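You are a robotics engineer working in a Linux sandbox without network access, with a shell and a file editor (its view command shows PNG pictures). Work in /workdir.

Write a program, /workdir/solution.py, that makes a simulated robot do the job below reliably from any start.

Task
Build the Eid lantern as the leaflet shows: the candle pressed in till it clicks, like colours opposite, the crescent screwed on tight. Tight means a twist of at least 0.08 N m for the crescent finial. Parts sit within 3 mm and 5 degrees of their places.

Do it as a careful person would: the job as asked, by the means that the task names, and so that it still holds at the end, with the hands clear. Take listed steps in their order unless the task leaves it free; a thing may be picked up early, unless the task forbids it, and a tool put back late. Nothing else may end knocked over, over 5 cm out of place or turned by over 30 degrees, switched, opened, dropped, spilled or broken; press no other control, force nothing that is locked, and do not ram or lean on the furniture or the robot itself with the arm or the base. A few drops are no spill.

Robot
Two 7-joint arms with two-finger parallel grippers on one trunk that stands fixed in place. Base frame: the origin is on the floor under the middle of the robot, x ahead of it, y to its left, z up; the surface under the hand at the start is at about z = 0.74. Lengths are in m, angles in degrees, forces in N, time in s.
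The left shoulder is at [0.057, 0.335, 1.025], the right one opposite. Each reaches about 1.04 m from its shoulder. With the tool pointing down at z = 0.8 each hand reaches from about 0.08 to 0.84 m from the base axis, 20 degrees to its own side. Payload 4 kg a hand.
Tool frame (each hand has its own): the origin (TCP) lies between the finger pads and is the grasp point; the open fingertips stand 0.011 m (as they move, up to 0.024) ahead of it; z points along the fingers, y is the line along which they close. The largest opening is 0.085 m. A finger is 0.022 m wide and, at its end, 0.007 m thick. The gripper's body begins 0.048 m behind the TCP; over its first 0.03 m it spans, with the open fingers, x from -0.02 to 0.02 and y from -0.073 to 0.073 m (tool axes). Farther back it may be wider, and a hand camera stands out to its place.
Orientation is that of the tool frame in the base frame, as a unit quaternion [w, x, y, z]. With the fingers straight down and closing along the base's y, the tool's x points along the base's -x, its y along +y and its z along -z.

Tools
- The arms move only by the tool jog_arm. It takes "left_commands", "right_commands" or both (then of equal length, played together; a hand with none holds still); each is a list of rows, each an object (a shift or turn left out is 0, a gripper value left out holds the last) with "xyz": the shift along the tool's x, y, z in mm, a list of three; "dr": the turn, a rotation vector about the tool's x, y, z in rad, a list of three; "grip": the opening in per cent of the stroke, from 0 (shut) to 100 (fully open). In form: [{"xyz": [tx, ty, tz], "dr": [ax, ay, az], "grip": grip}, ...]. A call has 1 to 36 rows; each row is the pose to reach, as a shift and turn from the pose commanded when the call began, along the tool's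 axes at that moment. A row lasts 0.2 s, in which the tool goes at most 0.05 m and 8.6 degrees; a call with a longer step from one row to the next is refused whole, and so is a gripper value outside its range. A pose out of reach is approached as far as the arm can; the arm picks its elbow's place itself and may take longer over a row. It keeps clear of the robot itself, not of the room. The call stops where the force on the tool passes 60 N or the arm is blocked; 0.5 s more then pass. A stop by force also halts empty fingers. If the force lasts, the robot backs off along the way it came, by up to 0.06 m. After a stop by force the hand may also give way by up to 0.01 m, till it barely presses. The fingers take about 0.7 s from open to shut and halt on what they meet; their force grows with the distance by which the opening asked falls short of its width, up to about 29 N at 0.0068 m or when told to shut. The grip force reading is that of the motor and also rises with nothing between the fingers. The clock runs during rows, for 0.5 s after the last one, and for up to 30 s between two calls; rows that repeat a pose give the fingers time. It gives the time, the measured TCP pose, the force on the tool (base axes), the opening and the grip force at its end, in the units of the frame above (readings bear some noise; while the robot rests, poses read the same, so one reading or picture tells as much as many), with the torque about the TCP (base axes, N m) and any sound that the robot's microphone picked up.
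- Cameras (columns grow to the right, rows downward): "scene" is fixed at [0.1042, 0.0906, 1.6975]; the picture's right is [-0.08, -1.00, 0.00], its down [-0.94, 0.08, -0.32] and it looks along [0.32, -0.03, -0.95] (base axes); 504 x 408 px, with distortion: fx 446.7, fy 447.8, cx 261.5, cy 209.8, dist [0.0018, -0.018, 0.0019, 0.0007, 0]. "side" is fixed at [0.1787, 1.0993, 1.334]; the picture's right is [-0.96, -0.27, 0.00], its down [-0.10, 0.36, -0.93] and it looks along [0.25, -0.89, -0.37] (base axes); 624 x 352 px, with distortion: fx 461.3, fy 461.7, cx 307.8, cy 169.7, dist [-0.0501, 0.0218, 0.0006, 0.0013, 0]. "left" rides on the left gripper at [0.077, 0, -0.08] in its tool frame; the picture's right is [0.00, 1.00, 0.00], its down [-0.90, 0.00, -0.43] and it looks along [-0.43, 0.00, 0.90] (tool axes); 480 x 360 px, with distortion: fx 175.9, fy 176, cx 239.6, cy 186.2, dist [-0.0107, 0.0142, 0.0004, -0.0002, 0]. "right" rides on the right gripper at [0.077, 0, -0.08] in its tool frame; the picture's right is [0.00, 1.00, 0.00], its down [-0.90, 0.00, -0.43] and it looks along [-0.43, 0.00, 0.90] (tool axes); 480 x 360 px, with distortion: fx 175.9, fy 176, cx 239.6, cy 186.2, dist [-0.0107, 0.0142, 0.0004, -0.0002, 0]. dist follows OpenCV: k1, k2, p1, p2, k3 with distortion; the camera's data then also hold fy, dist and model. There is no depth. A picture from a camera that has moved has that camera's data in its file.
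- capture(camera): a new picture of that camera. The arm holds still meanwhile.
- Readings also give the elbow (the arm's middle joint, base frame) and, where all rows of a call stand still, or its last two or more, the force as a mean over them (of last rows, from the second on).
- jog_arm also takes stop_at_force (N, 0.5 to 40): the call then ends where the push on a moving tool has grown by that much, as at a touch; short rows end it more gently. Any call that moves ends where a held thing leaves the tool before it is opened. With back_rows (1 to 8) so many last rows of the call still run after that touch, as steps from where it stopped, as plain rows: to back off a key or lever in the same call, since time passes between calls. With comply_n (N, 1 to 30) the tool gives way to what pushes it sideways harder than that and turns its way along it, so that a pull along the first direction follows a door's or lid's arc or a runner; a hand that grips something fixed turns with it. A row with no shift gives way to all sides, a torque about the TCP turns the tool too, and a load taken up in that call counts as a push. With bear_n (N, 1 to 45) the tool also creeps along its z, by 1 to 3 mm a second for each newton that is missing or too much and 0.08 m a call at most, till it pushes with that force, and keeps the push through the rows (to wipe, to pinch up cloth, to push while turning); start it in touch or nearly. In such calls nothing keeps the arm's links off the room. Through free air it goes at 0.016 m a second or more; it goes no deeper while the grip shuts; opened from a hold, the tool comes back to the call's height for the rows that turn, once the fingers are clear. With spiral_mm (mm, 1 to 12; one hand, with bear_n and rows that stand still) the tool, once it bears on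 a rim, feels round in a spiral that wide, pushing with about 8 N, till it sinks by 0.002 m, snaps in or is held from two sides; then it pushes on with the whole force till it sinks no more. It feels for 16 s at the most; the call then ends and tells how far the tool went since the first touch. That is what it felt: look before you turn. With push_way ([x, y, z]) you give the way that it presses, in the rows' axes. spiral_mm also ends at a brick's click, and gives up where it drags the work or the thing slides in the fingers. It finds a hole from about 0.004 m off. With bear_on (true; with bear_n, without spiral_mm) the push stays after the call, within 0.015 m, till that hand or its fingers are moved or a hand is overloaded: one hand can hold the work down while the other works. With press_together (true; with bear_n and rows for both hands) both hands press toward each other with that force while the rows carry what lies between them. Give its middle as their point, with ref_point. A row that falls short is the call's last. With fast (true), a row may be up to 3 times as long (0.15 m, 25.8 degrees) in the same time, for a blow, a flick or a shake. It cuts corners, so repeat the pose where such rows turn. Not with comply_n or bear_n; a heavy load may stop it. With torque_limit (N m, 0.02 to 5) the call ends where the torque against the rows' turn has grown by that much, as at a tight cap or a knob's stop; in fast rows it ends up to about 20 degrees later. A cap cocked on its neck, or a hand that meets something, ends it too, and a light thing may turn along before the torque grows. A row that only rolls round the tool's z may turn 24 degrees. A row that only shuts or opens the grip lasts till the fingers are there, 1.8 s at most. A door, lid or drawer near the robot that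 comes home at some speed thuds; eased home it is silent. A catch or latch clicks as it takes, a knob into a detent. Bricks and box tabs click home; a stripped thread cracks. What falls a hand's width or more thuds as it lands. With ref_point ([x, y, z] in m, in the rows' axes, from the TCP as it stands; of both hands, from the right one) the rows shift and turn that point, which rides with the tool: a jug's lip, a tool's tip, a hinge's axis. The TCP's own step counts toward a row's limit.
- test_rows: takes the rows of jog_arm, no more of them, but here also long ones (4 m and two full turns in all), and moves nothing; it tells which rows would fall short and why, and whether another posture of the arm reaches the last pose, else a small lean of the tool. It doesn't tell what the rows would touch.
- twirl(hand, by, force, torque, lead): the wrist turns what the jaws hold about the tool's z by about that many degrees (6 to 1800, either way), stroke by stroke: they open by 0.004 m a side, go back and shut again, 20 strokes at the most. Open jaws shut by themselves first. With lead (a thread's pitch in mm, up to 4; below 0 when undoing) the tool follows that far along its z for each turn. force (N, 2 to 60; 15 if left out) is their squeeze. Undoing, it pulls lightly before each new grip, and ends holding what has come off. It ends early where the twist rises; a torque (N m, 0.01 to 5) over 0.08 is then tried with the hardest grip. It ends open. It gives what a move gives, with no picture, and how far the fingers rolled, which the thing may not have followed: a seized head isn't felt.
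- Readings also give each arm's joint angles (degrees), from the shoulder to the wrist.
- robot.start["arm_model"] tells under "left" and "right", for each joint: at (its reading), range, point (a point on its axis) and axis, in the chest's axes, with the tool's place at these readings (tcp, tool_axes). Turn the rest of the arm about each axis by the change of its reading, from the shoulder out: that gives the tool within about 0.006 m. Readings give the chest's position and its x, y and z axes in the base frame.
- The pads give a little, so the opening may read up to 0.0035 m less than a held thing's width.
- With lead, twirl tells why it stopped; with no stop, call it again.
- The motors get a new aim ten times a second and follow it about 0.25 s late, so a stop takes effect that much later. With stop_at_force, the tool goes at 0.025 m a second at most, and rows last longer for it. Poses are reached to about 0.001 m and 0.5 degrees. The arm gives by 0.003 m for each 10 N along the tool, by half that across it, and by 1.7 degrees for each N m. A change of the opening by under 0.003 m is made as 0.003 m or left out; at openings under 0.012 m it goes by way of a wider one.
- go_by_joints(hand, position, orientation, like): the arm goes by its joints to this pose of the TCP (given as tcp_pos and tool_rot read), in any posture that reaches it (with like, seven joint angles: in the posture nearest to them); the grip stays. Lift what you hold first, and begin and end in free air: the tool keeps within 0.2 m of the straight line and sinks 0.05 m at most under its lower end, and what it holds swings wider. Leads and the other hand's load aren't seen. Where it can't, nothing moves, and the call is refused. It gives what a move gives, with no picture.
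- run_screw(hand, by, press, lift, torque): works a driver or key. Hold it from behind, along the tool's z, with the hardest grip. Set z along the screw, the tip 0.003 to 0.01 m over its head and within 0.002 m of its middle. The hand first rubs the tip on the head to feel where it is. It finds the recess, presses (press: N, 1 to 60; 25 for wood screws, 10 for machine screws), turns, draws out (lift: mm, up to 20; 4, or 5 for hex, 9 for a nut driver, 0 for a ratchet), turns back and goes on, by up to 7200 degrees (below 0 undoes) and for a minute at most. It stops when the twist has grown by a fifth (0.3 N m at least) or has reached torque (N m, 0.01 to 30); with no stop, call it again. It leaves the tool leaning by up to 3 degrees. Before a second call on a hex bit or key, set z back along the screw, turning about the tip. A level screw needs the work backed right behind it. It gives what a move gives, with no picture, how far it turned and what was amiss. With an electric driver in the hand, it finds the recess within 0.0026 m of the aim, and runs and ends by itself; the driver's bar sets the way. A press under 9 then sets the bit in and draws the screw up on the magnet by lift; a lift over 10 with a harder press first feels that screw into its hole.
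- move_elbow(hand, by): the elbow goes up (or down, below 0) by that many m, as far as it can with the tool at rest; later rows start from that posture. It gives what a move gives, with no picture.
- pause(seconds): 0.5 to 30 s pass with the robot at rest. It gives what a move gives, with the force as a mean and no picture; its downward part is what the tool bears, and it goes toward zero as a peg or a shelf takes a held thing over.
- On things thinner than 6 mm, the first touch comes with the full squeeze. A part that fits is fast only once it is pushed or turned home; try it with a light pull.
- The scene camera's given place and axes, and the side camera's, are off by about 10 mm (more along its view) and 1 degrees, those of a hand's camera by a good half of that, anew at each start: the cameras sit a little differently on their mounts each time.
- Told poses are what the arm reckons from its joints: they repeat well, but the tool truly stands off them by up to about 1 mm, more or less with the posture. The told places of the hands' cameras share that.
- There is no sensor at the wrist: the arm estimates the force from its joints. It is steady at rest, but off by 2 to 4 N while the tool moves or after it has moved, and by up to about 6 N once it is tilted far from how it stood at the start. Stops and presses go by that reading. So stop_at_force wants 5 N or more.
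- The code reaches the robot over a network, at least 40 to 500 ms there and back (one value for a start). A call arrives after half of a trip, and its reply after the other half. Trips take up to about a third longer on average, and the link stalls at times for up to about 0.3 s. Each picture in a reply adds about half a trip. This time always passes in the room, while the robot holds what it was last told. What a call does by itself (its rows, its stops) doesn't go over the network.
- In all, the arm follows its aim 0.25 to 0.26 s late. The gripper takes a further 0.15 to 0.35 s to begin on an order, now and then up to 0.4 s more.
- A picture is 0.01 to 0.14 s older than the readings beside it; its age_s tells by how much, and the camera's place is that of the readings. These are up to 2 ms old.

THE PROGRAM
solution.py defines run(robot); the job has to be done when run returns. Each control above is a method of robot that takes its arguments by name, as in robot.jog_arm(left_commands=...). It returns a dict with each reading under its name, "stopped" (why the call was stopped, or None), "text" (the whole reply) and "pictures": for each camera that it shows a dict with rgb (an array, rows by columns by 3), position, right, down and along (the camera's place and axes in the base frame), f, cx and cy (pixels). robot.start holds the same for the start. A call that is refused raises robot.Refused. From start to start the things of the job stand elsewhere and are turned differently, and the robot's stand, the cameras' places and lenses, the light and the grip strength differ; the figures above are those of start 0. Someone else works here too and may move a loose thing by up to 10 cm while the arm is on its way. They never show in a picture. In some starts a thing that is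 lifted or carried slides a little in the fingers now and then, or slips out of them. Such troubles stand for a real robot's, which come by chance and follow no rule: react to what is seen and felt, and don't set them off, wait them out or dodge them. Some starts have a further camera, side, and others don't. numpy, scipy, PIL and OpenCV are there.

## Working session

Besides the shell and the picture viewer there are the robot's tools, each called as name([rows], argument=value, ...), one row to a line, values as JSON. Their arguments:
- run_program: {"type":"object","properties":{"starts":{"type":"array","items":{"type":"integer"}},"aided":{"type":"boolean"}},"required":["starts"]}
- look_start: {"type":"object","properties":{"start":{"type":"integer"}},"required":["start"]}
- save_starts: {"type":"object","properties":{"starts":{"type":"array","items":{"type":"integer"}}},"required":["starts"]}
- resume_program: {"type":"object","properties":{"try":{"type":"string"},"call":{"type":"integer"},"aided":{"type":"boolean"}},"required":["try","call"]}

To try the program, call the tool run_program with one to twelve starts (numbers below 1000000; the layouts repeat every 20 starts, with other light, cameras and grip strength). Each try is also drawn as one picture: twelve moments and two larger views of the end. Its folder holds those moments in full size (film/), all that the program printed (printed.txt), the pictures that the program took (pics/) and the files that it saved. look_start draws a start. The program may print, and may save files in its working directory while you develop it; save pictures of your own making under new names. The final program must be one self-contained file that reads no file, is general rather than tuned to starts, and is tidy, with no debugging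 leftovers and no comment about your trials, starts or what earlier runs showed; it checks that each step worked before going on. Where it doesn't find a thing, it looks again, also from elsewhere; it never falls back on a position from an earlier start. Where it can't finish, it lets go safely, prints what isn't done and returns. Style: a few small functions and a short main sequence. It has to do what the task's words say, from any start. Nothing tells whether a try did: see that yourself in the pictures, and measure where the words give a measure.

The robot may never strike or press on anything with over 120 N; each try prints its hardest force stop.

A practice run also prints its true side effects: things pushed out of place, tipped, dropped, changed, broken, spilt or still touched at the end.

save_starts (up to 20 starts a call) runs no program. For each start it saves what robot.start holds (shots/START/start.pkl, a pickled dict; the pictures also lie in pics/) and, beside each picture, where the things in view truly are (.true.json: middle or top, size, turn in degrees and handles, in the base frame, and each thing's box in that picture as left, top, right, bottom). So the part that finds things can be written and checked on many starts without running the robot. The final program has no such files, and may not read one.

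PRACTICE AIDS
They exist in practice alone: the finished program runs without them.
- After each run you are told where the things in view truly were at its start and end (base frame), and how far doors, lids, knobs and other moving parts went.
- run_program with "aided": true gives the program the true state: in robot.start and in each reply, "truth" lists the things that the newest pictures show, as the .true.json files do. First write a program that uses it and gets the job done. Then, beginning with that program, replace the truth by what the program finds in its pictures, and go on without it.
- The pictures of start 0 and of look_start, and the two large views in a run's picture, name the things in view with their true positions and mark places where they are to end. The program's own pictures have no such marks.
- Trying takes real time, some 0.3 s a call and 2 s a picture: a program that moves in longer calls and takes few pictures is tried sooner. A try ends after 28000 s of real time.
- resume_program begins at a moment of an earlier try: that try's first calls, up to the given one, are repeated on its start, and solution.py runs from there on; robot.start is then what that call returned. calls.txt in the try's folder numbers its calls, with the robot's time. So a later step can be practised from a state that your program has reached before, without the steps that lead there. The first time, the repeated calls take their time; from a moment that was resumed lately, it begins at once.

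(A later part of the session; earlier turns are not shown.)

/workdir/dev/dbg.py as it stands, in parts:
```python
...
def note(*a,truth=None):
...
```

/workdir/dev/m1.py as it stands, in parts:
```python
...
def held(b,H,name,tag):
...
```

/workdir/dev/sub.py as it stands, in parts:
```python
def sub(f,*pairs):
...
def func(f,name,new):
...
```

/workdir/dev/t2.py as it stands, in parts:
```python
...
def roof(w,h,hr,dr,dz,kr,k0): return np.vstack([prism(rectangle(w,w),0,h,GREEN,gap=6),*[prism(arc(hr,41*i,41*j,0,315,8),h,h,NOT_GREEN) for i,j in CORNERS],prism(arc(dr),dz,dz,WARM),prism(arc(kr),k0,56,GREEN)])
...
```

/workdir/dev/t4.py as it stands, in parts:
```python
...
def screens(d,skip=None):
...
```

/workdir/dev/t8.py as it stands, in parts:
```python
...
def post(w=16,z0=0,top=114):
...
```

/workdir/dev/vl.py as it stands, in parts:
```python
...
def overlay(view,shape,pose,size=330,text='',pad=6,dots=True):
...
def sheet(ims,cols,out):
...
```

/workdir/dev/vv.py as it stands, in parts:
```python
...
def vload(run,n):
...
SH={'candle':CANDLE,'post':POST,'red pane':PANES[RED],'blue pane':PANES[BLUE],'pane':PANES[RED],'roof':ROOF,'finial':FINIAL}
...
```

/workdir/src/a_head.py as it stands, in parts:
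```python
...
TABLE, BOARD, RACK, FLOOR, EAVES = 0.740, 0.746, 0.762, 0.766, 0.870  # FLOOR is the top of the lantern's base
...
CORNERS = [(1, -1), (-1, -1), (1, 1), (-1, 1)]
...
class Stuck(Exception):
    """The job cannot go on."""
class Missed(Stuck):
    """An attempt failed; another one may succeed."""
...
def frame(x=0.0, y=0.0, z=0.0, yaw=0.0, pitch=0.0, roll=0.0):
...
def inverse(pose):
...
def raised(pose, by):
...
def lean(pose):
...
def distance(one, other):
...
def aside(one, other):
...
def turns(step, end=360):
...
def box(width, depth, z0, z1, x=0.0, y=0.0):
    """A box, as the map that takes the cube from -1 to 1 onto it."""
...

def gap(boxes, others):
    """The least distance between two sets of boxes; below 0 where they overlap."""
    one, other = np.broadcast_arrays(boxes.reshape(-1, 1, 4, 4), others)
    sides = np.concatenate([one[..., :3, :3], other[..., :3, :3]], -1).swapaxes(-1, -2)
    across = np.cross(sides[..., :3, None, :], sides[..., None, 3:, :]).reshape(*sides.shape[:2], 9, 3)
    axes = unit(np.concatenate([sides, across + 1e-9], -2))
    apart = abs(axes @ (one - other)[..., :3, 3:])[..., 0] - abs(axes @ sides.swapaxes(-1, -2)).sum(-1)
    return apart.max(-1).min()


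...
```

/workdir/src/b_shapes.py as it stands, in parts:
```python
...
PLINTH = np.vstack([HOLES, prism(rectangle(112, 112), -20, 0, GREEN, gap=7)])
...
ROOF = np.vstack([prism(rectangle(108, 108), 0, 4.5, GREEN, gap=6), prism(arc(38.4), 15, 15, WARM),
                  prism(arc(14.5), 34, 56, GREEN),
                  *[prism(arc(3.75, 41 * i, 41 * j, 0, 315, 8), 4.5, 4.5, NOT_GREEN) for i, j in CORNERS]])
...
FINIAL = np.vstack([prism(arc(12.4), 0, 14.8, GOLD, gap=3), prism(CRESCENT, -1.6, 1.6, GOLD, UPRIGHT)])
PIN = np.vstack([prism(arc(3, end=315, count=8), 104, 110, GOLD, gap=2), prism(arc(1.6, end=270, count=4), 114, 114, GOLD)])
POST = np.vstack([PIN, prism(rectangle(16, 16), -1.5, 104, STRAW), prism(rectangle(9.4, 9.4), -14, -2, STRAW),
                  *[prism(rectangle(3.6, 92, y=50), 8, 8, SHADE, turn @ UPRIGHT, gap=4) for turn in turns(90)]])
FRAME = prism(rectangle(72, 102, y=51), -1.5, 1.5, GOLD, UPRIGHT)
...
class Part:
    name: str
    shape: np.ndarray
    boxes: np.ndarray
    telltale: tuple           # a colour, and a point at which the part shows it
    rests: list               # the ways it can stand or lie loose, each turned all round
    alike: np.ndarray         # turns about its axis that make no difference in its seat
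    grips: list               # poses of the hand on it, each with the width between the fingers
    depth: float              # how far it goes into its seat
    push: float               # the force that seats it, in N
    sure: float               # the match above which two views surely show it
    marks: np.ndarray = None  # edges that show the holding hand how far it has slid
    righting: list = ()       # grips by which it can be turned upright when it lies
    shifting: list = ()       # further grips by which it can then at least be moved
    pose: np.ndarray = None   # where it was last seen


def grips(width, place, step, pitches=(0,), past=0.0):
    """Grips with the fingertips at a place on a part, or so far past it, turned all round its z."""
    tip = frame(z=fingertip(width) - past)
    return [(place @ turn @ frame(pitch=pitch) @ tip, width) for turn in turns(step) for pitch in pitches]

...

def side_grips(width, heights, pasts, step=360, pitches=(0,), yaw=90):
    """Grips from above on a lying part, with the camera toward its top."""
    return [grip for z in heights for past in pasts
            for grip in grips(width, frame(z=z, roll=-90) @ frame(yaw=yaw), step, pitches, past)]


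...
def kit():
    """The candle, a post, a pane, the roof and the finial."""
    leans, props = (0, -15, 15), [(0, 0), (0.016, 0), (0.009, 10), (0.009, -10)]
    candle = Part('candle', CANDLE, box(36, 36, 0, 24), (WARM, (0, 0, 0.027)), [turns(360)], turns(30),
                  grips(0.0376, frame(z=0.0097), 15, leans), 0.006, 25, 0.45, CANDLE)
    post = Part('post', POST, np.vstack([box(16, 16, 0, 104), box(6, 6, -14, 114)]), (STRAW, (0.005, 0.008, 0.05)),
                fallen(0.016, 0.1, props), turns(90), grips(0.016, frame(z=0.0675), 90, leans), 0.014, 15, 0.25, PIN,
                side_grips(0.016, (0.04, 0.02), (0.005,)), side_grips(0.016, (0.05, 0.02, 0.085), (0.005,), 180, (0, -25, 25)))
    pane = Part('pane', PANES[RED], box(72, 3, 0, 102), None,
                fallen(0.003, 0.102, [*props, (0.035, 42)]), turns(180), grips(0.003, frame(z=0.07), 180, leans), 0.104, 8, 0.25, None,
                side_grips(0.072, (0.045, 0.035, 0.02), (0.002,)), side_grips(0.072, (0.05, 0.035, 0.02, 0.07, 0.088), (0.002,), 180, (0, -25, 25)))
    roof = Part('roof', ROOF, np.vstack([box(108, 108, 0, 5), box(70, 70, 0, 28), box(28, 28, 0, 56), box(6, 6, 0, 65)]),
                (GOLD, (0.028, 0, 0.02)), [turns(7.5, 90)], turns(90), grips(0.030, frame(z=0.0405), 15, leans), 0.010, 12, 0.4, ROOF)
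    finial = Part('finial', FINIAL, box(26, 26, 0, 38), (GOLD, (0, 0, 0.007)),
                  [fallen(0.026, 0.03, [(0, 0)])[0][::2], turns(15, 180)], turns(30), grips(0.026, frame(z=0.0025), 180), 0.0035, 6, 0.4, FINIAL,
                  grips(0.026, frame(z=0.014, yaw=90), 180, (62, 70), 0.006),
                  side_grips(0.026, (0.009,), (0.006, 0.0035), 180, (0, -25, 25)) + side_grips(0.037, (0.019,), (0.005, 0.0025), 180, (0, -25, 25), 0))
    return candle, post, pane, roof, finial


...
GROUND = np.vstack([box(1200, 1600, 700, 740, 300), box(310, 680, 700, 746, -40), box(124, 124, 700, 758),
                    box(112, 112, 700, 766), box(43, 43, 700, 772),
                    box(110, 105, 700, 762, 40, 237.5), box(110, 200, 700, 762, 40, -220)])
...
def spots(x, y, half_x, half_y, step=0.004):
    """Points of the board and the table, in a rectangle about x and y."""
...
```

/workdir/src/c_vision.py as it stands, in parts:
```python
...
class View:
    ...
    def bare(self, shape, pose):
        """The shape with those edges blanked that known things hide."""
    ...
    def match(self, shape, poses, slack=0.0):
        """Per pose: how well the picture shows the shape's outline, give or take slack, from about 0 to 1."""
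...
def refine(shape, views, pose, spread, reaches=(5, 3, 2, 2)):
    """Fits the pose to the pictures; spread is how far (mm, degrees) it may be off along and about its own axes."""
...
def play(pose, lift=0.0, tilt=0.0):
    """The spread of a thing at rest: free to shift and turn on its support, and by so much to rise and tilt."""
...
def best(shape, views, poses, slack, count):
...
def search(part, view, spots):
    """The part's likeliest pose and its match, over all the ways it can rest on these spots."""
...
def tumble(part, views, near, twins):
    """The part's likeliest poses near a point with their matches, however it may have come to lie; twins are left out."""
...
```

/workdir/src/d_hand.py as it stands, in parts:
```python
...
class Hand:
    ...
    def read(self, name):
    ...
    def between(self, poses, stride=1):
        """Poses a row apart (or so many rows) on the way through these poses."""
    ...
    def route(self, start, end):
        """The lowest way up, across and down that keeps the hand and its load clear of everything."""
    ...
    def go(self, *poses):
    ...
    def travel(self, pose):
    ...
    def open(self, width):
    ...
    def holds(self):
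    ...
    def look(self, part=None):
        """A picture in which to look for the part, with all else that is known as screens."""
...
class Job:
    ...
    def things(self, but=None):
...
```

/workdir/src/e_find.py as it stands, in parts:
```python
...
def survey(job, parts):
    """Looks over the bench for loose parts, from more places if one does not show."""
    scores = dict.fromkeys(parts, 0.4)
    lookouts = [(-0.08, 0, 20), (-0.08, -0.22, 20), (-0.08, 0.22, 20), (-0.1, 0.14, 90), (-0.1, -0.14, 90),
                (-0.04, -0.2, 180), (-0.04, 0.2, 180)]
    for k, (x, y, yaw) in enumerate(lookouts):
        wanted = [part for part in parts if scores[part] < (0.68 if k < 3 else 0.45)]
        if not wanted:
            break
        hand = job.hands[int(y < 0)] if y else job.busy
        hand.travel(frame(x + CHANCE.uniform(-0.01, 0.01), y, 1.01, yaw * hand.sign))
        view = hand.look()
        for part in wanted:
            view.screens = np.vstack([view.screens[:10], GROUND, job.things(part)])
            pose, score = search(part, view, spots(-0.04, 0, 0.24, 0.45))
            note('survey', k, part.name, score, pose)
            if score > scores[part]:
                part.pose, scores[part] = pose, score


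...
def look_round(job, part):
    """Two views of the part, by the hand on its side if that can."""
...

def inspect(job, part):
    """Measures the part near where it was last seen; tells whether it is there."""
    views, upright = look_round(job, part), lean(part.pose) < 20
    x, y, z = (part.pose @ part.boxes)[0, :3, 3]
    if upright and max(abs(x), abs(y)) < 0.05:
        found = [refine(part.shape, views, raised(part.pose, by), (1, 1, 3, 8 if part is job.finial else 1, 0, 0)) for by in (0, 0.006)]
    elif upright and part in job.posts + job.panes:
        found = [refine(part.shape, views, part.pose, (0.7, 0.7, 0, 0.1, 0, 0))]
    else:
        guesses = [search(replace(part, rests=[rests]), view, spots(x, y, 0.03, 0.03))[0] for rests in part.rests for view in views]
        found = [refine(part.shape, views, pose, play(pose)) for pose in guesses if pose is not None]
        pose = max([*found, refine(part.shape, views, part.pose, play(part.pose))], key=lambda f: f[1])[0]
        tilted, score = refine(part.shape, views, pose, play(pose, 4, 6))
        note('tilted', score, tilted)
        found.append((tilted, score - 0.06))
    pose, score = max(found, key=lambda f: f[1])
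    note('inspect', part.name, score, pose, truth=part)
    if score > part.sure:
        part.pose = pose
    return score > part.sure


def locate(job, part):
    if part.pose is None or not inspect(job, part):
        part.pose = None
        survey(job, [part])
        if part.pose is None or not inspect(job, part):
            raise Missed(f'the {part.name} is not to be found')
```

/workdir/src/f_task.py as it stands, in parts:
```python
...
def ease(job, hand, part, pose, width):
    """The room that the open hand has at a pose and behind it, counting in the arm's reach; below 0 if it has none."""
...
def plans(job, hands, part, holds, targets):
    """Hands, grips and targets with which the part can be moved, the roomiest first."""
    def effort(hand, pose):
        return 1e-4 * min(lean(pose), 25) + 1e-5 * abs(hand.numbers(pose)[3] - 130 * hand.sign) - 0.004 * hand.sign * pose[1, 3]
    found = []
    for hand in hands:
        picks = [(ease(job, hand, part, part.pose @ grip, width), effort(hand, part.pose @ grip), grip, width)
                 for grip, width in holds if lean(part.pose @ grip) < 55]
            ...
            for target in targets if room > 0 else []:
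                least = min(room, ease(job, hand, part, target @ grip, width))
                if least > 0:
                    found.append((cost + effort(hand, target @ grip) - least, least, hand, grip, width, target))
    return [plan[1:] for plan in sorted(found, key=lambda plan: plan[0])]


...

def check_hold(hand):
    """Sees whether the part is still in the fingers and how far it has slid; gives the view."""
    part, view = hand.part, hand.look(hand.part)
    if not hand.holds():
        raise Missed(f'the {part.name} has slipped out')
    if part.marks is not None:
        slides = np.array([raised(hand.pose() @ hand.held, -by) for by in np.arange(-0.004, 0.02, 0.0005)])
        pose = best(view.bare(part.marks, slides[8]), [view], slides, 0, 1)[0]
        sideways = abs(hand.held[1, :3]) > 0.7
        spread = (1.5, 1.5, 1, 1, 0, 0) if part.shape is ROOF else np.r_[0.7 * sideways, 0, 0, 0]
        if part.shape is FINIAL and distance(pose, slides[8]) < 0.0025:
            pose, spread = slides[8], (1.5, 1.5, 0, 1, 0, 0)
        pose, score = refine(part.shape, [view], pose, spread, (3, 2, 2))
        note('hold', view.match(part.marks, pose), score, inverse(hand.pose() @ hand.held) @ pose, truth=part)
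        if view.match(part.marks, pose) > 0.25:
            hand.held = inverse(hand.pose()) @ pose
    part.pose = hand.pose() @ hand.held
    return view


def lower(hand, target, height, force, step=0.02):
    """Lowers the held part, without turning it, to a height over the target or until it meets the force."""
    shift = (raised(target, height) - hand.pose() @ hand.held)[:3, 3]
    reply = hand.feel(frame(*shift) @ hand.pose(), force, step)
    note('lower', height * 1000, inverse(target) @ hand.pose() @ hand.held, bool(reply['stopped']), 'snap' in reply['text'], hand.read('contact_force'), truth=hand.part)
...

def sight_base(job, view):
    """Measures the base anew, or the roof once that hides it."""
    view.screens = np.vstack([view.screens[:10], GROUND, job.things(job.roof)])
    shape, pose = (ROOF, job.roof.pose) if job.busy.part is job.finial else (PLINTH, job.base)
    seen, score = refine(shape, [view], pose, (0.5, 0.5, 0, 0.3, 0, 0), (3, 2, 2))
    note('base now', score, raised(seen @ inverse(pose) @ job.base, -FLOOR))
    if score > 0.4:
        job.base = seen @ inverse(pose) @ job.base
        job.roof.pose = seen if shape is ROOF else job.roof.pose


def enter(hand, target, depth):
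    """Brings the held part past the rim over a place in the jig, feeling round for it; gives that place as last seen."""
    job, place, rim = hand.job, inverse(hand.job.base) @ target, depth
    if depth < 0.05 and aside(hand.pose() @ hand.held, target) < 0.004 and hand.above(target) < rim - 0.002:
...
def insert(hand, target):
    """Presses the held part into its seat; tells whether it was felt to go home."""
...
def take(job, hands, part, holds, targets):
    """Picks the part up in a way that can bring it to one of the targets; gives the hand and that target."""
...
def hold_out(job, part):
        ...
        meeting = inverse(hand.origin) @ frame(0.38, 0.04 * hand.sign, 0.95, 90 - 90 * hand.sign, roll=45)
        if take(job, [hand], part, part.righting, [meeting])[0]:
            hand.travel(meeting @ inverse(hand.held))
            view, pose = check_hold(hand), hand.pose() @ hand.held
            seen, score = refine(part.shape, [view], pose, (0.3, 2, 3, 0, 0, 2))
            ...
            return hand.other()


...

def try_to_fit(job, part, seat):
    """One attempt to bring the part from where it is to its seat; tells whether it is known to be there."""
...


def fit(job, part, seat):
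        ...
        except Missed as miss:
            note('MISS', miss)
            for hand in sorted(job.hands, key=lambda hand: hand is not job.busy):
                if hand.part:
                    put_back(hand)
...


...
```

```bash
cd /workdir; python3 - <<'E'
import sys; sys.path.insert(0,'dev')
from sub import *
sub('b_shapes.py',
("    pose: np.ndarray = None   # where it was last seen\n",
"""    pose: np.ndarray = None   # where it was last seen
    mishandled: bool = False  # whether it may have come to lie anyhow
    blanks: tuple = ()        # places at which it has been looked for in vain since

    def middle(self):
        return (self.pose @ self.boxes)[0, :3, 3]
"""),
("rests: list               # the ways it can stand or lie loose, each turned all round","rests: list               # the ways it can stand or lie loose, each turned all round; all but two are guesses"),
('''def side_grips(width, heights, pasts, step=360, pitches=(0,), yaw=90):
    """Grips from above on a lying part, with the camera toward its top."""
    return [grip for z in heights for past in pasts
            for grip in grips(width, frame(z=z, roll=-90) @ frame(yaw=yaw), step, pitches, past)]
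''','''def side_grips(width, sides, heights, pasts, pitches=(0,), yaw=90):
    """Grips from above on a part that lies on one of its sides, so many degrees apart."""
    return [grip for turn in turns(sides) for z in heights for past in pasts
            for grip in grips(width, turn @ frame(z=z, roll=-90) @ frame(yaw=yaw), 180, pitches, past)]
'''),
("side_grips(0.016, (0.04, 0.02), (0.005,)), side_grips(0.016, (0.05, 0.02, 0.085), (0.005,), 180, (0, -25, 25)))",
 "side_grips(0.016, 90, (0.04, 0.02), (0.005,)), side_grips(0.016, 90, (0.05, 0.02, 0.085), (0.005,), (0, -25, 25)))"),
("side_grips(0.072, (0.045, 0.035, 0.02), (0.002,)), side_grips(0.072, (0.05, 0.035, 0.02, 0.07, 0.088), (0.002,), 180, (0, -25, 25)))",
 "side_grips(0.072, 180, (0.045, 0.035, 0.02), (0.006, 0.0025)), side_grips(0.072, 180, (0.05, 0.035, 0.02, 0.07, 0.088), (0.006, 0.0025), (0, -25, 25)))"),
("side_grips(0.026, (0.009,), (0.006, 0.0035), 180, (0, -25, 25)) + side_grips(0.037, (0.019,), (0.005, 0.0025), 180, (0, -25, 25), 0))",
 "side_grips(0.026, 180, (0.009,), (0.006, 0.0035), (0, -25, 25)) + side_grips(0.037, 180, (0.019,), (0.005, 0.0025), (0, -25, 25), 0))"),
)
func('e_find.py','inspect','''
def inspect(job, part):
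    """Measures the part near where it was last seen; gives the views if it is still there, and else what they tell of its pose."""
    views, upright, before = look_round(job, part), lean(part.pose) < 20, part.middle()
    if upright and abs(before[:2]).max() < 0.05:
        found = [refine(part.shape, views, raised(part.pose, by), (1, 1, 3, 8 if part is job.finial else 1, 0, 0)) for by in (0, 0.006)]
    elif upright and part in job.posts + job.panes:
        found = [refine(part.shape, views, part.pose, (0.7, 0.7, 0, 0.1, 0, 0))]
    else:
        guesses = [search(replace(part, rests=[rests]), view, spots(*before[:2], 0.03, 0.03))[0] for rests in part.rests[:2] for view in views]
        found = [refine(part.shape, views, pose, play(pose)) for pose in guesses if pose is not None]
        pose = max([*found, refine(part.shape, views, part.pose, play(part.pose))], key=lambda f: f[1])[0]
        tilted, score = refine(part.shape, views, pose, play(pose, 4, 6))
        note('tilted', score, tilted)
        found.append((tilted, score - 0.06))
    if part.mishandled or max(score for _, score in found) < part.sure + 0.1:
        twins = [twin.pose @ swollen(twin.boxes, 0.004) for twin in job.parts if twin.shape is part.shape and twin is not part]
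        found += [(pose, score - 0.06) for pose, score in tumble(part, views, before, twins)]
        note('tumble', np.array([100 * f[1] for f in found]), found[-1][0])
    part.pose, score = max(found, key=lambda f: f[1])
    note('inspect', part.name, score, part.pose, truth=part)
    if score < part.sure:
        part.pose, part.blanks = None, (*part.blanks, before)
    elif np.linalg.norm(part.middle() - before) < 0.02:
        part.blanks = ()
        return views
''')
func('e_find.py','locate','''
def locate(job, part):
    """Finds and measures the part, wherever it has got to; gives two close views of it."""
    for _ in range(6):
        if part.pose is None:
            survey(job, [part])
        if part.pose is not None and (views := inspect(job, part)):
            return views
    raise Stuck(f'the {part.name} is not to be found')
''')
sub('e_find.py',("scores = dict.fromkeys(parts, 0.4)","scores = {part: min(part.sure, 0.4) for part in parts}"),
("""            pose, score = search(part, view, spots(-0.04, 0, 0.24, 0.45))
""","""            places = spots(0, 0, 0.28, 0.45)
            for blank in part.blanks[-3:]:
                places = places[np.linalg.norm((places - blank)[:, :2], axis=1) > 0.03]
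            pose, score = search(part, view, places)
"""))
sub('a_head.py',("def gap(boxes",'''def swollen(boxes, by):
    return boxes * np.concatenate([1 + by / np.linalg.norm(boxes[..., :3], axis=1), np.ones((len(boxes), 1))], 1)[:, None]


def gap(boxes'''))
func('f_task.py','check_hold','''
def check_hold(hand):
    """Sees whether the part is still in the fingers and how it sits there; gives the view."""
    part, view, pose = hand.part, hand.look(hand.part), hand.pose() @ hand.held
    if not hand.holds():
        raise Missed(f'the {part.name} has slipped out')
    view.screens, spread = view.screens[:10], np.r_[0.7 * (abs(hand.held[1, :3]) > 0.7), 0, 0, 0]
    if part.marks is None:
        pose, score = refine(FRAME, [view], pose, spread, (3, 2, 2))
    else:
        slides = np.array([raised(pose, -by) for by in np.arange(-0.004, 0.02, 0.0005)])
        slid = best(view.bare(part.marks, pose), [view], slides, 0, 1)[0]
        if part.shape is ROOF:
            spread = (1.5, 1.5, 1, 1, 0, 0)
        elif part.shape is FINIAL and distance(slid, pose) < 0.0025:
            slid, spread = pose, (1.5, 1.5, 0, 1, 0, 0)
        pose = refine(part.shape, [view], slid, spread, (3, 2, 2))[0]
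        score = view.match(part.marks, pose)
    note('hold', score, inverse(hand.pose() @ hand.held) @ pose, truth=part)
    if score > 0.25:
        hand.held = inverse(hand.pose()) @ pose
    part.pose = hand.pose() @ hand.held
    return view
''')
func('f_task.py','sight_base','''
def sight_base(job, view):
    """Measures the base anew, by its posts too once they stand, or by the roof once that hides it."""
    part = job.busy.part
    view.screens = np.vstack([view.screens[:10], GROUND, job.things(job.roof)])
    shape, pose = (ROOF, job.roof.pose) if part is job.finial else (PLINTH, job.base)
    if part in job.panes:
        shape, view.screens = np.vstack([PLINTH, PINS]), np.vstack([view.screens[:10], GROUND, job.things(job.roof)])
    seen, score = refine(shape, [view], pose, (0.5, 0.5, 0, 0.3, 0, 0), (3, 2, 2))
    note('base now', score, raised(seen @ inverse(pose) @ job.base, -FLOOR))
    if score > 0.3:
        job.base = seen @ inverse(pose) @ job.base
        job.roof.pose = seen if shape is ROOF else job.roof.pose
''')
sub('f_task.py',("""    shape, pose = (ROOF, job.roof.pose) if part is job.finial else (PLINTH, job.base)
    if part in job.panes:
        shape, view.screens = np.vstack([PLINTH, PINS]), np.vstack([view.screens[:10], GROUND, job.things(job.roof)])
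""","""    shape, pose = (ROOF, job.roof.pose) if part is job.finial else (POSTED if part in job.panes else PLINTH, job.base)
"""),
("""    locate(job, part)
    if aside(part.pose, job.base @ seat) < 0.004 and abs(part.pose - job.base @ seat)[2, 3] < 0.0025 and lean(part.pose) < 5:
        return True
""","""    if seated(job, part, job.base @ seat, locate(job, part)):
        return True
"""),
("def try_to_fit(",'''def seated(job, part, seat, views):
    """Whether the part sits in its seat; a pane that has missed its grooves does not, and splays its posts."""
    if aside(part.pose, seat) > 0.004 or abs(part.pose - seat)[2, 3] > 0.0025 or lean(part.pose) > 5:
        return False
    beside = [post.pose for post in job.posts if part in job.panes and aside(post.pose, seat) < 0.05]
    note('pins', np.array([100 * np.mean([view.match(PIN, pose, 0.002) for view in views]) for pose in beside]))
    return all(np.mean([view.match(PIN, pose, 0.002) for view in views]) > 0.3 for pose in beside)


def try_to_fit('''),
("""            note('MISS', miss)
""","""            note('MISS', miss)
            part.mishandled = True
"""),
("""                least = min(room, ease(job, hand, part, target @ grip, width))
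                if least > 0:
""","""                least = min(room, ease(job, hand, part, target @ grip, width)) if lean(target @ grip) < 75 else 0
                if least > 0:
"""),
("""        if take(job, [hand], part, part.righting, [meeting])[0]:
            hand.travel(meeting @ inverse(hand.held))
""","""        if (meeting := take(job, [hand], part, part.righting, meeting @ part.alike)[1]) is not None:
            hand.travel(meeting @ inverse(hand.held))
"""),
)
sub('b_shapes.py',("POST = np.vstack([PIN,","POSTED = np.vstack([PLINTH, *[PIN + np.r_[0.041 * i, 0.041 * j, np.zeros(11)] for i, j in CORNERS]]).astype(np.float32)\nPOST = np.vstack([PIN,"))
E
cat > dev/x_drop.py <<'E'

# ---- development only: lets parts go in mid-air to practise picking them up again
import os as _os
_enter=enter; _dropped=set()
_rng=[None]
def enter(hand,target,depth):
    part=hand.part; job=hand.job
    if _rng[0] is None: _rng[0]=np.random.default_rng(int(abs(job.robot.start['pictures']['scene']['rgb'].astype(int).sum()))%100000+SEED)
    rng=_rng[0]
    if part not in _dropped and part.name.split()[-1] in DROP['names']:
        _dropped.add(part)
        if rng.random()<DROP['p']:
            way=hand.route(hand.pose(),raised(target@inverse(hand.held),depth+0.025))
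            pts=hand.between([way[0],way[1]]); far=rng.random()<DROP['far']
            to=pts[int(rng.integers(0,len(pts)))] if far else way[0]
            to=frame(*rng.normal(0,0.003,2))@to@frame(roll=rng.normal(0,2),pitch=rng.normal(0,2))
            hand.go(way[0],to); hand.open(hand.width+0.01); hand.open(0)
            note('DROPPED',part.name,hand.pose())
            raise Missed('dropped for practice')
    return _enter(hand,target,depth)
_fit=fit
def fit(job,part,seat):
    if part.name==DROP['stop']: raise Stuck('end of practice')
    _fit(job,part,seat); note('FITTED',part.name)
E
cat > dev/x_cfg.py <<'E'
DROP=dict(names=('pane',),stop='roof',p=1.0,far=0.4); SEED=0
E
python3 dev/mk.py dev/x_drop.py dev/x_cfg.py; python3 -c "
exec(open('/workdir/dev/vl.py').read())
b=box(16,3,0,100); print(swollen(b,0.004), POSTED.shape)"
```

```text
1115 lines
[[[0.01 0.   0.   0.  ]
  [0.   0.01 0.   0.  ]
  [0.   0.   0.05 0.05]
  [0.   0.   0.   1.  ]]] (348, 13)
```

run_program(starts=[3,5,17,10], aided=true)

```text
start 3: the program ran to its end; ended at 495 s after 241 calls; force stops 0; side effects: none; picture: runs/026_start3/film.png
truly, at the start (base frame, m): corner post middle [0.522, 0.327, 0.812], turned -90.0 degrees; corner post middle [0.522, 0.262, 0.812], turned -90.0 degrees; corner post middle [0.592, 0.327, 0.812], turned -90.0 degrees; corner post middle [0.592, 0.262, 0.812], turned -90.0 degrees; red window pane middle [0.522, -0.113, 0.797], turned -90.0 degrees; blue window pane middle [0.522, -0.213, 0.797], turned -90.0 degrees; red window pane middle [0.592, -0.213, 0.797], turned -90.0 degrees; blue window pane middle [0.592, -0.113, 0.797], turned -90.0 degrees; lantern roof middle [0.396, 0.299, 0.778], turned -76.0 degrees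; battery candle middle [0.459, -0.21, 0.764], turned 35.0 degrees; crescent finial middle [0.361, 0.136, 0.759], turned -106.0 degrees; lantern jig middle [0.477, 0.057, 0.751], turned -90.0 degrees; lantern base middle [0.517, 0.057, 0.759], turned -90.0 degrees; leaflet middle [0.799, -0.038, 0.873], turned -99.0 degrees
truly, at the end (base frame, m): corner post middle [0.558, 0.099, 0.816], turned -180.0 degrees; corner post middle [0.558, 0.017, 0.816], turned -90.0 degrees; corner post middle [0.476, 0.099, 0.816], turned -90.0 degrees; corner post middle [0.476, 0.017, 0.816], turned -90.0 degrees; red window pane middle [0.522, -0.017, 0.8], turned -112.0 degrees; blue window pane middle [0.522, -0.213, 0.797], turned -90.0 degrees; red window pane middle [0.592, -0.213, 0.797], turned -90.0 degrees; blue window pane middle [0.592, -0.113, 0.797], turned -90.0 degrees; lantern roof middle [0.396, 0.299, 0.778], turned -76.0 degrees; battery candle middle [0.517, 0.058, 0.785], turned 57.0 degrees; crescent finial middle [0.361, 0.138, 0.759], turned -106.0 degrees
The lantern is not finished: the red pane could not be fitted.

start 5: the program ran to its end; ended at 403 s after 204 calls; force stops 0; side effects: none; picture: runs/026_start5/film.png
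truly, at the start (base frame, m): corner post middle [0.522, 0.177, 0.812], turned -90.0 degrees; corner post middle [0.522, 0.112, 0.812], turned -90.0 degrees; corner post middle [0.592, 0.177, 0.812], turned -90.0 degrees; corner post middle [0.592, 0.112, 0.812], turned -90.0 degrees; red window pane middle [0.522, -0.263, 0.797], turned -90.0 degrees; blue window pane middle [0.522, -0.363, 0.797], turned -90.0 degrees; red window pane middle [0.592, -0.363, 0.797], turned -90.0 degrees; blue window pane middle [0.592, -0.263, 0.797], turned -90.0 degrees; lantern roof middle [0.39, 0.083, 0.778], turned 89.0 degrees; battery candle middle [0.481, -0.273, 0.764], turned -134.0 degrees; crescent finial middle [0.348, -0.078, 0.759], turned -139.0 degrees; lantern jig middle [0.477, -0.093, 0.751], turned -90.0 degrees; lantern base middle [0.517, -0.093, 0.759], turned -90.0 degrees; leaflet middle [0.805, -0.122, 0.873], turned -85.0 degrees
truly, at the end (base frame, m): corner post middle [0.558, -0.051, 0.816], turned -90.0 degrees; corner post middle [0.558, -0.133, 0.816], turned -90.0 degrees; corner post middle [0.476, -0.051, 0.816], turned -90.0 degrees; corner post middle [0.476, -0.133, 0.816], turned -90.0 degrees; red window pane middle [0.638, -0.072, 0.747], turned 128.0 degrees; blue window pane middle [0.522, -0.363, 0.797], turned -90.0 degrees; red window pane middle [0.592, -0.363, 0.797], turned -90.0 degrees; blue window pane middle [0.592, -0.263, 0.797], turned -90.0 degrees; lantern roof middle [0.39, 0.083, 0.778], turned 89.0 degrees; battery candle middle [0.517, -0.092, 0.785], turned -74.0 degrees; crescent finial middle [0.349, -0.076, 0.759], turned -139.0 degrees
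The lantern is not finished: the red pane could not be fitted.

start 17: the program ran to its end; ended at 1001 s after 395 calls; force stops 0; side effects: none; picture: runs/026_start17/film.png
truly, at the start (base frame, m): corner post middle [0.422, 0.327, 0.812], turned -90.0 degrees; corner post middle [0.422, 0.262, 0.812], turned -90.0 degrees; corner post middle [0.492, 0.327, 0.812], turned -90.0 degrees; corner post middle [0.492, 0.262, 0.812], turned -90.0 degrees; red window pane middle [0.422, -0.113, 0.797], turned -90.0 degrees; blue window pane middle [0.422, -0.213, 0.797], turned -90.0 degrees; red window pane middle [0.492, -0.213, 0.797], turned -90.0 degrees; blue window pane middle [0.492, -0.113, 0.797], turned -90.0 degrees; lantern roof middle [0.324, 0.286, 0.778], turned 122.0 degrees; battery candle middle [0.304, 0.051, 0.764], turned -149.0 degrees; crescent finial middle [0.213, -0.134, 0.753], turned 15.0 degrees; lantern base middle [0.417, 0.057, 0.759], turned -90.0 degrees; lantern jig middle [0.377, 0.057, 0.751], turned -90.0 degrees; leaflet middle [0.708, -0.033, 0.873], turned -81.0 degrees
truly, at the end (base frame, m): corner post middle [0.458, 0.099, 0.816], turned -90.0 degrees; corner post middle [0.458, 0.017, 0.816], turned -91.0 degrees; corner post middle [0.376, 0.099, 0.816], turned -90.0 degrees; corner post middle [0.376, 0.017, 0.816], turned -89.0 degrees; red window pane middle [0.458, 0.058, 0.817], turned -89.0 degrees; blue window pane middle [0.422, -0.213, 0.797], turned -90.0 degrees; red window pane middle [0.376, 0.058, 0.817], turned -90.0 degrees; blue window pane middle [0.404, -0.007, 0.794], turned 11.0 degrees; lantern roof middle [0.324, 0.286, 0.778], turned 122.0 degrees; battery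 candle middle [0.417, 0.058, 0.785], turned -149.0 degrees; crescent finial middle [0.213, -0.134, 0.753], turned 15.0 degrees
The lantern is not finished: the blue pane could not be fitted.

start 10: the program ran to its end; ended at 426 s after 197 calls; force stops 0; side effects: none; picture: runs/026_start10/film.png
truly, at the start (base frame, m): corner post middle [0.422, 0.377, 0.812], turned -90.0 degrees; corner post middle [0.422, 0.312, 0.812], turned -90.0 degrees; corner post middle [0.492, 0.377, 0.812], turned -90.0 degrees; corner post middle [0.492, 0.312, 0.812], turned -90.0 degrees; red window pane middle [0.422, -0.063, 0.797], turned -90.0 degrees; blue window pane middle [0.422, -0.163, 0.797], turned -90.0 degrees; red window pane middle [0.492, -0.163, 0.797], turned -90.0 degrees; blue window pane middle [0.492, -0.063, 0.797], turned -90.0 degrees; lantern roof middle [0.285, 0.171, 0.778], turned -89.0 degrees; battery candle middle [0.269, -0.01, 0.764], turned -59.0 degrees; crescent finial middle [0.279, -0.095, 0.759], turned 47.0 degrees; leaflet middle [0.691, 0.002, 0.873], turned -83.0 degrees; lantern base middle [0.417, 0.107, 0.759], turned -90.0 degrees; lantern jig middle [0.377, 0.107, 0.751], turned -90.0 degrees
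truly, at the end (base frame, m): corner post middle [0.458, 0.148, 0.816], turned -90.0 degrees; corner post middle [0.458, 0.066, 0.816], turned -90.0 degrees; corner post middle [0.376, 0.148, 0.816], turned -90.0 degrees; corner post middle [0.376, 0.066, 0.816], turned -90.0 degrees; red window pane middle [0.451, -0.033, 0.763], turned 167.0 degrees; blue window pane middle [0.422, -0.163, 0.797], turned -90.0 degrees; red window pane middle [0.492, -0.163, 0.797], turned -90.0 degrees; blue window pane middle [0.493, -0.063, 0.797], turned -90.0 degrees; lantern roof middle [0.285, 0.171, 0.778], turned -89.0 degrees; battery candle middle [0.417, 0.107, 0.785], turned -71.0 degrees; crescent finial middle [0.281, -0.094, 0.759], turned 47.0 degrees
The lantern is not finished: the red pane could not be fitted.
```

```bash
cd /workdir; cat > dev/lg.sh <<'E'
#!/bin/bash
# lg.sh run pattern nlines : log from first match
awk "/$2/{f=1} f" /workdir/runs/$1*/log.txt | grep -v " cal \| lower \|base now" | head -${3:-40} | cut -c1-${4:-165}
E
chmod +x dev/lg.sh; for s in 3 5 10; do echo == $s; dev/lg.sh 026_start$s DROPPED 16; done; echo; dev/lg.sh 026_start17 DROPPED 90 | grep -v "tilted\|tumble" | head -60
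```

```text
== 3
 251 #40 DROPPED red pane [4.2 -172.0 1010.6 -89.9 3.2 -0.6] 
 251 #40 MISS dropped for practice 
 256 #42 tumble [-6.1 12.2 8.6] [3.6 -92.3 835.8 89.5 -6.3 -174.9] 
 256 #42 inspect red pane 0.122 [-9.2 -80.6 735.1 91.7 -6.9 6.5]  TRUE [5.0 -74.0 800.0] y-112.0 t85
 262 #43 survey 0 red pane 0.315 [50.1 -74.8 765.6 -19.3 0.2 100.0] 
 268 #44 survey 1 red pane 0.387 [36.0 -100.7 750.7 -142.1 -9.0 48.8] 
 277 #45 survey 2 red pane 0.371 [-7.9 -57.9 765.6 27.0 -0.4 100.0] 
 284 #46 survey 3 red pane 0 None 
 292 #47 survey 4 red pane 0.0988 [52.2 -30.9 763.5 -36.2 0.0 90.0] 
 300 #48 survey 5 red pane 0.117 [-259.0 335.3 741.7 9.1 -0.5 80.0] 
 314 #49 survey 6 red pane 0 None 
 329 #51 tilted 0.131 [10.2 -139.6 767.8 -171.5 -0.7 100.3] 
 329 #51 tumble [3.8 11.3 7.1] [10.2 -139.6 767.8 -171.5 -0.7 100.3] 
 329 #51 inspect red pane 0.113 [8.7 -144.0 763.5 -174.0 0.0 90.0]  TRUE [5.0 -74.0 800.0] y-112.0 t85
 337 #52 survey 0 red pane 0.167 [49.4 -94.9 747.8 -65.0 0.9 48.0] 
 343 #53 survey 1 red pane 0.279 [30.1 -281.0 749.2 95.5 0.5 48.0] 
== 5
 268 #40 DROPPED red pane [38.2 -30.1 1009.6 -90.3 1.3 2.3] 
 268 #40 MISS dropped for practice 
 275 #42 tumble [-3.5] [5.7 -170.3 746.0 90.0 0.0 0.0] 
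 275 #42 inspect red pane -0.0351 [5.7 -170.3 746.0 90.0 0.0 0.0]  TRUE [75.0 -170.0 797.0] y-90.0 t0
 279 #43 survey 0 red pane 0.376 [100.8 -13.1 747.6 -143.4 -0.3 48.0] 
 286 #44 survey 1 red pane 0.344 [22.0 -282.3 742.3 96.2 6.5 48.4] 
 293 #45 survey 2 red pane 0.551 [76.8 -5.2 758.8 122.0 -0.5 100.0] 
 307 #47 tilted 0.629 [80.2 -10.9 750.1 128.5 -3.7 94.4] 
 307 #47 tumble [59.2 59.1 44.4 24.5 56.9 56.9 50.8] [159.2 52.8 742.6 -51.5 3.9 85.9] 
 307 #47 inspect red pane 0.592 [79.1 -9.4 741.5 127.1 0.0 90.0]  TRUE [121.0 21.0 747.0] y128.0 t94
 307 #47 MISS there is no way to grip the red pane 
 317 #49 tilted 0.602 [79.7 -11.0 748.8 128.3 -3.6 93.3] 
 317 #49 tumble [58.3 58.3 23.4 42.1 54.2 56.7 50.9] [159.4 52.7 742.8 -51.5 3.8 86.2] 
 317 #49 inspect red pane 0.583 [80.0 -9.6 741.5 127.9 0.0 90.0]  TRUE [121.0 21.0 747.0] y128.0 t94
 317 #49 MISS there is no way to grip the red pane 
 328 #51 tilted 0.606 [79.6 -10.9 748.6 128.2 -3.1 93.3] 
== 10
 292 #41 DROPPED red pane [29.4 -68.9 1009.5 -90.1 -1.5 -1.0] 
 292 #41 MISS dropped for practice 
 300 #43 tumble [-1.9 60.5 50.5] [22.5 -189.9 763.0 167.3 1.1 89.3] 
 300 #43 inspect red pane 0.605 [45.1 -90.3 763.8 167.2 0.9 -90.4]  TRUE [34.0 -140.0 763.0] y167.0 t90
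 308 #45 tilted 0.653 [45.1 -90.1 762.9 167.2 1.8 -89.9] 
 308 #45 tumble [14.6 11.6 64.9 64.9 59.3 59.3 51.2] [22.6 -189.7 762.9 -12.7 -2.1 -89.9] 
 308 #45 inspect red pane 0.649 [45.4 -90.0 763.5 -12.9 0.0 90.0]  TRUE [34.0 -140.0 763.0] y167.0 t90
 308 #45 MISS there is no way to grip the red pane 
 321 #47 tilted 0.659 [45.3 -90.1 763.6 -12.9 -0.5 90.1] 
 321 #47 tumble [16.5 19.2 65.9 65.9 59.9 59.8 51.1] [22.4 -189.4 763.8 167.0 0.6 90.2] 
 321 #47 inspect red pane 0.659 [45.3 -90.2 763.5 -13.0 0.0 90.0]  TRUE [34.0 -140.0 763.0] y167.0 t90
 321 #47 MISS there is no way to grip the red pane 
 338 #49 tilted 0.61 [45.5 -90.0 763.5 -12.9 -0.4 90.1] 
 338 #49 tumble [12.2 61.0 60.9 55.0 54.9 46.0] [23.0 -189.1 763.8 167.3 0.5 90.5] 
 338 #49 inspect red pane 0.61 [45.5 -90.0 763.5 -12.9 0.0 90.0]  TRUE [34.0 -140.0 763.0] y167.0 t90
 338 #49 MISS there is no way to grip the red pane 

 298 #41 DROPPED red pane [47.2 -3.9 1010.6 -90.1 0.6 -0.2] 
 298 #41 MISS dropped for practice 
 306 #43 inspect red pane -0.0223 [5.4 -170.0 746.0 90.0 0.0 0.0]  TRUE [75.0 -170.0 797.0] y-90.0 t0
 310 #44 survey 0 red pane 0.309 [99.9 39.0 747.4 -139.1 -1.0 48.0] 
 318 #45 survey 1 red pane 0.437 [104.5 22.5 744.3 -134.2 2.5 48.1] 
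 327 #46 survey 2 red pane 0.407 [79.2 96.6 765.4 8.4 0.5 100.0] 
 336 #47 survey 3 red pane 0.465 [93.9 -5.1 747.5 176.4 0.0 90.0] 
 350 #49 inspect red pane 0.656 [99.2 -5.5 749.8 0.4 10.8 -90.1]  TRUE [99.0 46.0 750.0] y0.0 t90
 350 #49 MISS there is no way to grip the red pane 
 361 #51 inspect red pane 0.658 [99.2 -5.5 749.8 0.4 11.0 -90.0]  TRUE [99.0 46.0 750.0] y0.0 t90
 361 #51 MISS there is no way to grip the red pane 
 372 #53 inspect red pane 0.656 [99.3 -5.5 749.5 -179.6 -10.6 90.1]  TRUE [99.0 46.0 750.0] y0.0 t90
 372 #53 plan red pane left 7.46 [0.1 0.1 0.8 90.4 0.1 10.6] [-0.2 0.1 0.8 120.0 0.0 0.0] True 
 390 #53 gripped 0.072 [-0.0 -0.2 0.4 0.0 0.0 0.0] 
 394 #54 hold 0.711 [-1.4 -0.0 0.0 -0.0 0.0 -0.0]  TRUE [-150.0 40.0 789.0] y29.0 t90
 411 #56 inspect red pane 0.602 [-125.7 -5.0 747.5 -150.4 0.0 90.0]  TRUE [-152.0 38.0 747.0] y30.0 t90
 420 #56 plan red pane right 15 [-0.1 0.0 0.8 -60.4 0.0 0.0] [-0.0 -0.1 1.0 -90.0 45.0 -0.0] True 
 432 #56 gripped 0.072 [0.0 0.5 -0.8 0.0 0.0 0.0] 
 436 #57 hold 0.576 [0.8 0.0 0.0 -0.0 0.0 0.0]  TRUE [-39.0 -59.0 983.0] y0.0 t45
 436 #57 held out 0.647 [-0.8 -1.7 -0.3 0.0 0.0 0.7]  TRUE [-39.0 -59.0 983.0] y0.0 t45
 436 #57 plan red pane left 8.73 [-0.0 -0.0 1.0 190.5 10.7 46.9] [0.0 0.0 0.9 89.9 15.0 0.0] True 
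 450 #57 gripped 0.0032 [-0.2 0.0 -0.1 0.0 0.0 0.0] 
 462 #58 hold 0.582 [0.0 -0.4 -0.0 0.0 0.0 0.0]  TRUE [41.0 1.0 947.0] y-90.0 t0
 481 #60 inspect red pane 0.524 [40.5 0.9 765.2 90.1 0.0 0.0]  TRUE [41.0 1.0 817.0] y-90.0 t0
 481 #60 pins [77.0 76.4] 
 481 #60 FITTED red pane 
 495 #62 inspect red pane 0.487 [74.2 -269.9 746.0 90.0 0.0 0.0]  TRUE [75.0 -270.0 797.0] y-90.0 t0
 495 #62 plan red pane right 15 [0.1 -0.3 0.8 -90.0 0.0 0.0] [-0.0 0.0 0.9 -90.1 0.0 0.0] True 
 505 #62 gripped 0.0028 [-0.5 0.0 0.5 0.0 0.0 0.0] 
 511 #62 DROPPED red pane [77.5 -267.2 1010.0 -89.8 2.6 -1.3] 
 511 #62 MISS dropped for practice 
 518 #64 inspect red pane 0.52 [97.1 -243.7 750.8 -87.4 -6.2 -97.2]  TRUE [148.0 -242.0 745.0] y-88.0 t94
 528 #66 inspect red pane 0.537 [95.8 -243.5 741.5 91.3 0.0 90.0]  TRUE [148.0 -242.0 745.0] y-88.0 t94
 528 #66 plan red pane right 2.52 [0.1 -0.2 0.8 1.3 0.0 -0.0] [-0.0 -0.1 1.0 -270.0 -45.0 0.0] False 
 528 #66 plan red pane right 2.52 [0.1 -0.2 0.8 1.3 0.0 -0.0] [-0.0 -0.1 1.0 -270.0 -45.0 0.0] False 
 539 #66 plan red pane left 0.8 [0.1 -0.2 0.8 1.3 0.0 -0.0] [-0.0 -0.0 1.0 269.8 -45.0 0.0] False 
 543 #66 plan red pane right 6.86 [0.1 -0.2 0.8 1.3 0.0 -0.0] [-0.1 -0.1 0.8 -90.0 0.0 0.0] True 
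 554 #66 gripped 0.072 [0.0 0.2 -0.2 0.0 0.0 0.0] 
 558 #67 hold 0.391 [-0.4 0.0 0.0 0.0 0.0 -0.0]  TRUE [-111.0 -122.0 790.0] y180.0 t94
 573 #69 inspect red pane 0.69 [-109.4 -69.4 747.5 -0.1 0.0 90.0]  TRUE [-109.0 -120.0 747.0] y180.0 t90
 573 #69 plan red pane right 2.52 [-0.1 -0.1 0.8 -90.1 0.0 0.0] [-0.0 -0.1 1.0 -270.0 -45.0 0.0] True 
 588 #69 gripped 0.072 [0.0 0.1 -0.0 0.0 0.0 0.0] 
 596 #70 hold 0.337 [-0.4 0.0 0.0 -0.0 0.0 0.0]  TRUE [-37.0 -59.0 982.0] y0.0 t45
 596 #70 held out 0.583 [1.1 -2.9 -0.7 0.0 0.0 -0.0]  TRUE [-37.0 -59.0 982.0] y0.0 t45
 596 #70 plan red pane left 9.31 [-0.0 -0.0 1.0 190.9 10.4 46.1] [-0.0 0.0 0.9 89.9 15.0 0.0] True 
 609 #70 gripped 0.0028 [-0.1 0.0 -0.1 0.0 0.0 0.0] 
 626 #71 hold 0.592 [0.0 -0.2 0.0 -0.0 0.0 0.0]  TRUE [-41.0 1.0 946.0] y-90.0 t1
 645 #73 inspect red pane 0.534 [-41.2 1.3 766.0 90.3 0.0 0.0]  TRUE [-41.0 1.0 817.0] y-90.0 t0
 645 #73 pins [76.9 78.5] 
 645 #73 FITTED red pane 
 659 #75 inspect blue pane 0.613 [74.7 -170.5 746.0 90.0 0.0 0.0]  TRUE [75.0 -170.0 797.0] y-90.0 t0
 659 #75 plan blue pane right 15 [0.1 -0.2 0.8 -90.0 0.0 0.0] [-0.0 0.0 0.9 -180.1 0.0 0.0] True 
 670 #75 gripped 0.0028 [0.3 -0.0 0.4 0.0 0.0 0.0] 
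 677 #75 DROPPED blue pane [35.1 -41.0 1009.4 -145.4 -1.3 -0.2] 
 677 #75 MISS dropped for practice 
 685 #77 inspect blue pane -0.0297 [74.7 -170.0 746.0 90.0 0.0 0.0]  TRUE [5.0 -270.0 797.0] y-90.0 t0
 689 #78 survey 0 blue pane 0.259 [-153.3 268.4 747.7 29.3 -1.0 80.1] 
 707 #79 survey 1 blue pane 0.324 [-64.4 -60.3 747.7 87.5 3.1 48.1] 
 722 #80 survey 2 blue pane 0.13 [-93.2 156.5 746.8 -134.6 -2.3 48.1] 
 734 #81 survey 3 blue pane 0.187 [-82.4 153.1 765.9 -147.9 0.9 100.0] 
```

```bash
cd /workdir; ls runs/026_start3/ | head -8; ls runs/026_start3/film | tail -4; cat > dev/ends.py <<'E'
exec(open('/workdir/dev/vv.py').read().split("if __name__")[0])
# ends.py run:n ... crops around the true place of the wanted part
ims=[]
for a in sys.argv[1:]:
    run,ns=a.split(':')
    for n in ns.split(','):
        d,v=vload(run,int(n)); im=np.ascontiguousarray(d['pic']['rgb'][::-1,::-1,::-1])
        if d['part'] and d['part_pose'] is not None:
            P=d['pose']@d['held'] if d['held'] is not None else d['part_pose']
            ims.append(overlay(v,SH[d['part']],P,400,run+' '+n,pad=45,dots=False))
        else: ims.append(cv2.resize(im,(400,400)))
sheet(ims,min(4,len(ims)),'/workdir/v/m.png')
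E
python3 dev/ends.py 026_start3:41,42 026_start5:46,47 026_start10:44,45; tail -12 runs/026_start17/log.txt | cut -c1-160
```

```text
calls.txt
film
film.png
log.txt
pics
printed.txt
solution.py
v001.pkl
08_268s.png
09_322s.png
10_406s.png
11_495s.png
 964 #106 tilted 0.526 [-17.2 -45.7 841.2 11.2 -0.5 158.5] 
 964 #106 tumble [-1.0 8.1 3.7 46.6 46.7 46.4] [-8.4 -82.4 743.3 -168.5 0.7 21.0] 
 964 #106 inspect blue pane 0.467 [-17.1 -45.8 841.1 -168.7 0.5 -158.6]  TRUE [-41.0 1.0 817.0] y-90.0 t0
 964 #106 MISS there is no way to grip the blue pane 
 974 #108 tilted 0.535 [-17.2 -45.9 840.9 -168.8 0.6 -158.7] 
 974 #108 tumble [22.2 -5.1 7.2 47.5 47.5 46.0] [-8.8 -82.2 745.3 11.3 -0.5 -21.3] 
 974 #108 inspect blue pane 0.475 [-17.2 -45.9 840.9 -168.8 0.6 -158.7]  TRUE [-41.0 1.0 817.0] y-90.0 t0
 974 #108 MISS there is no way to grip the blue pane 
 986 #110 tilted 0.538 [-17.1 -45.8 840.8 -168.7 0.4 -158.5] 
 986 #110 tumble [12.8 4.3 47.8 48.0 46.5] [-9.0 -82.4 745.4 -168.7 0.3 21.5] 
 986 #110 inspect blue pane 0.48 [-17.1 -45.8 840.9 -168.7 0.4 -158.5]  TRUE [-41.0 1.0 817.0] y-90.0 t0
 986 #110 MISS there is no way to grip the blue pane 
```

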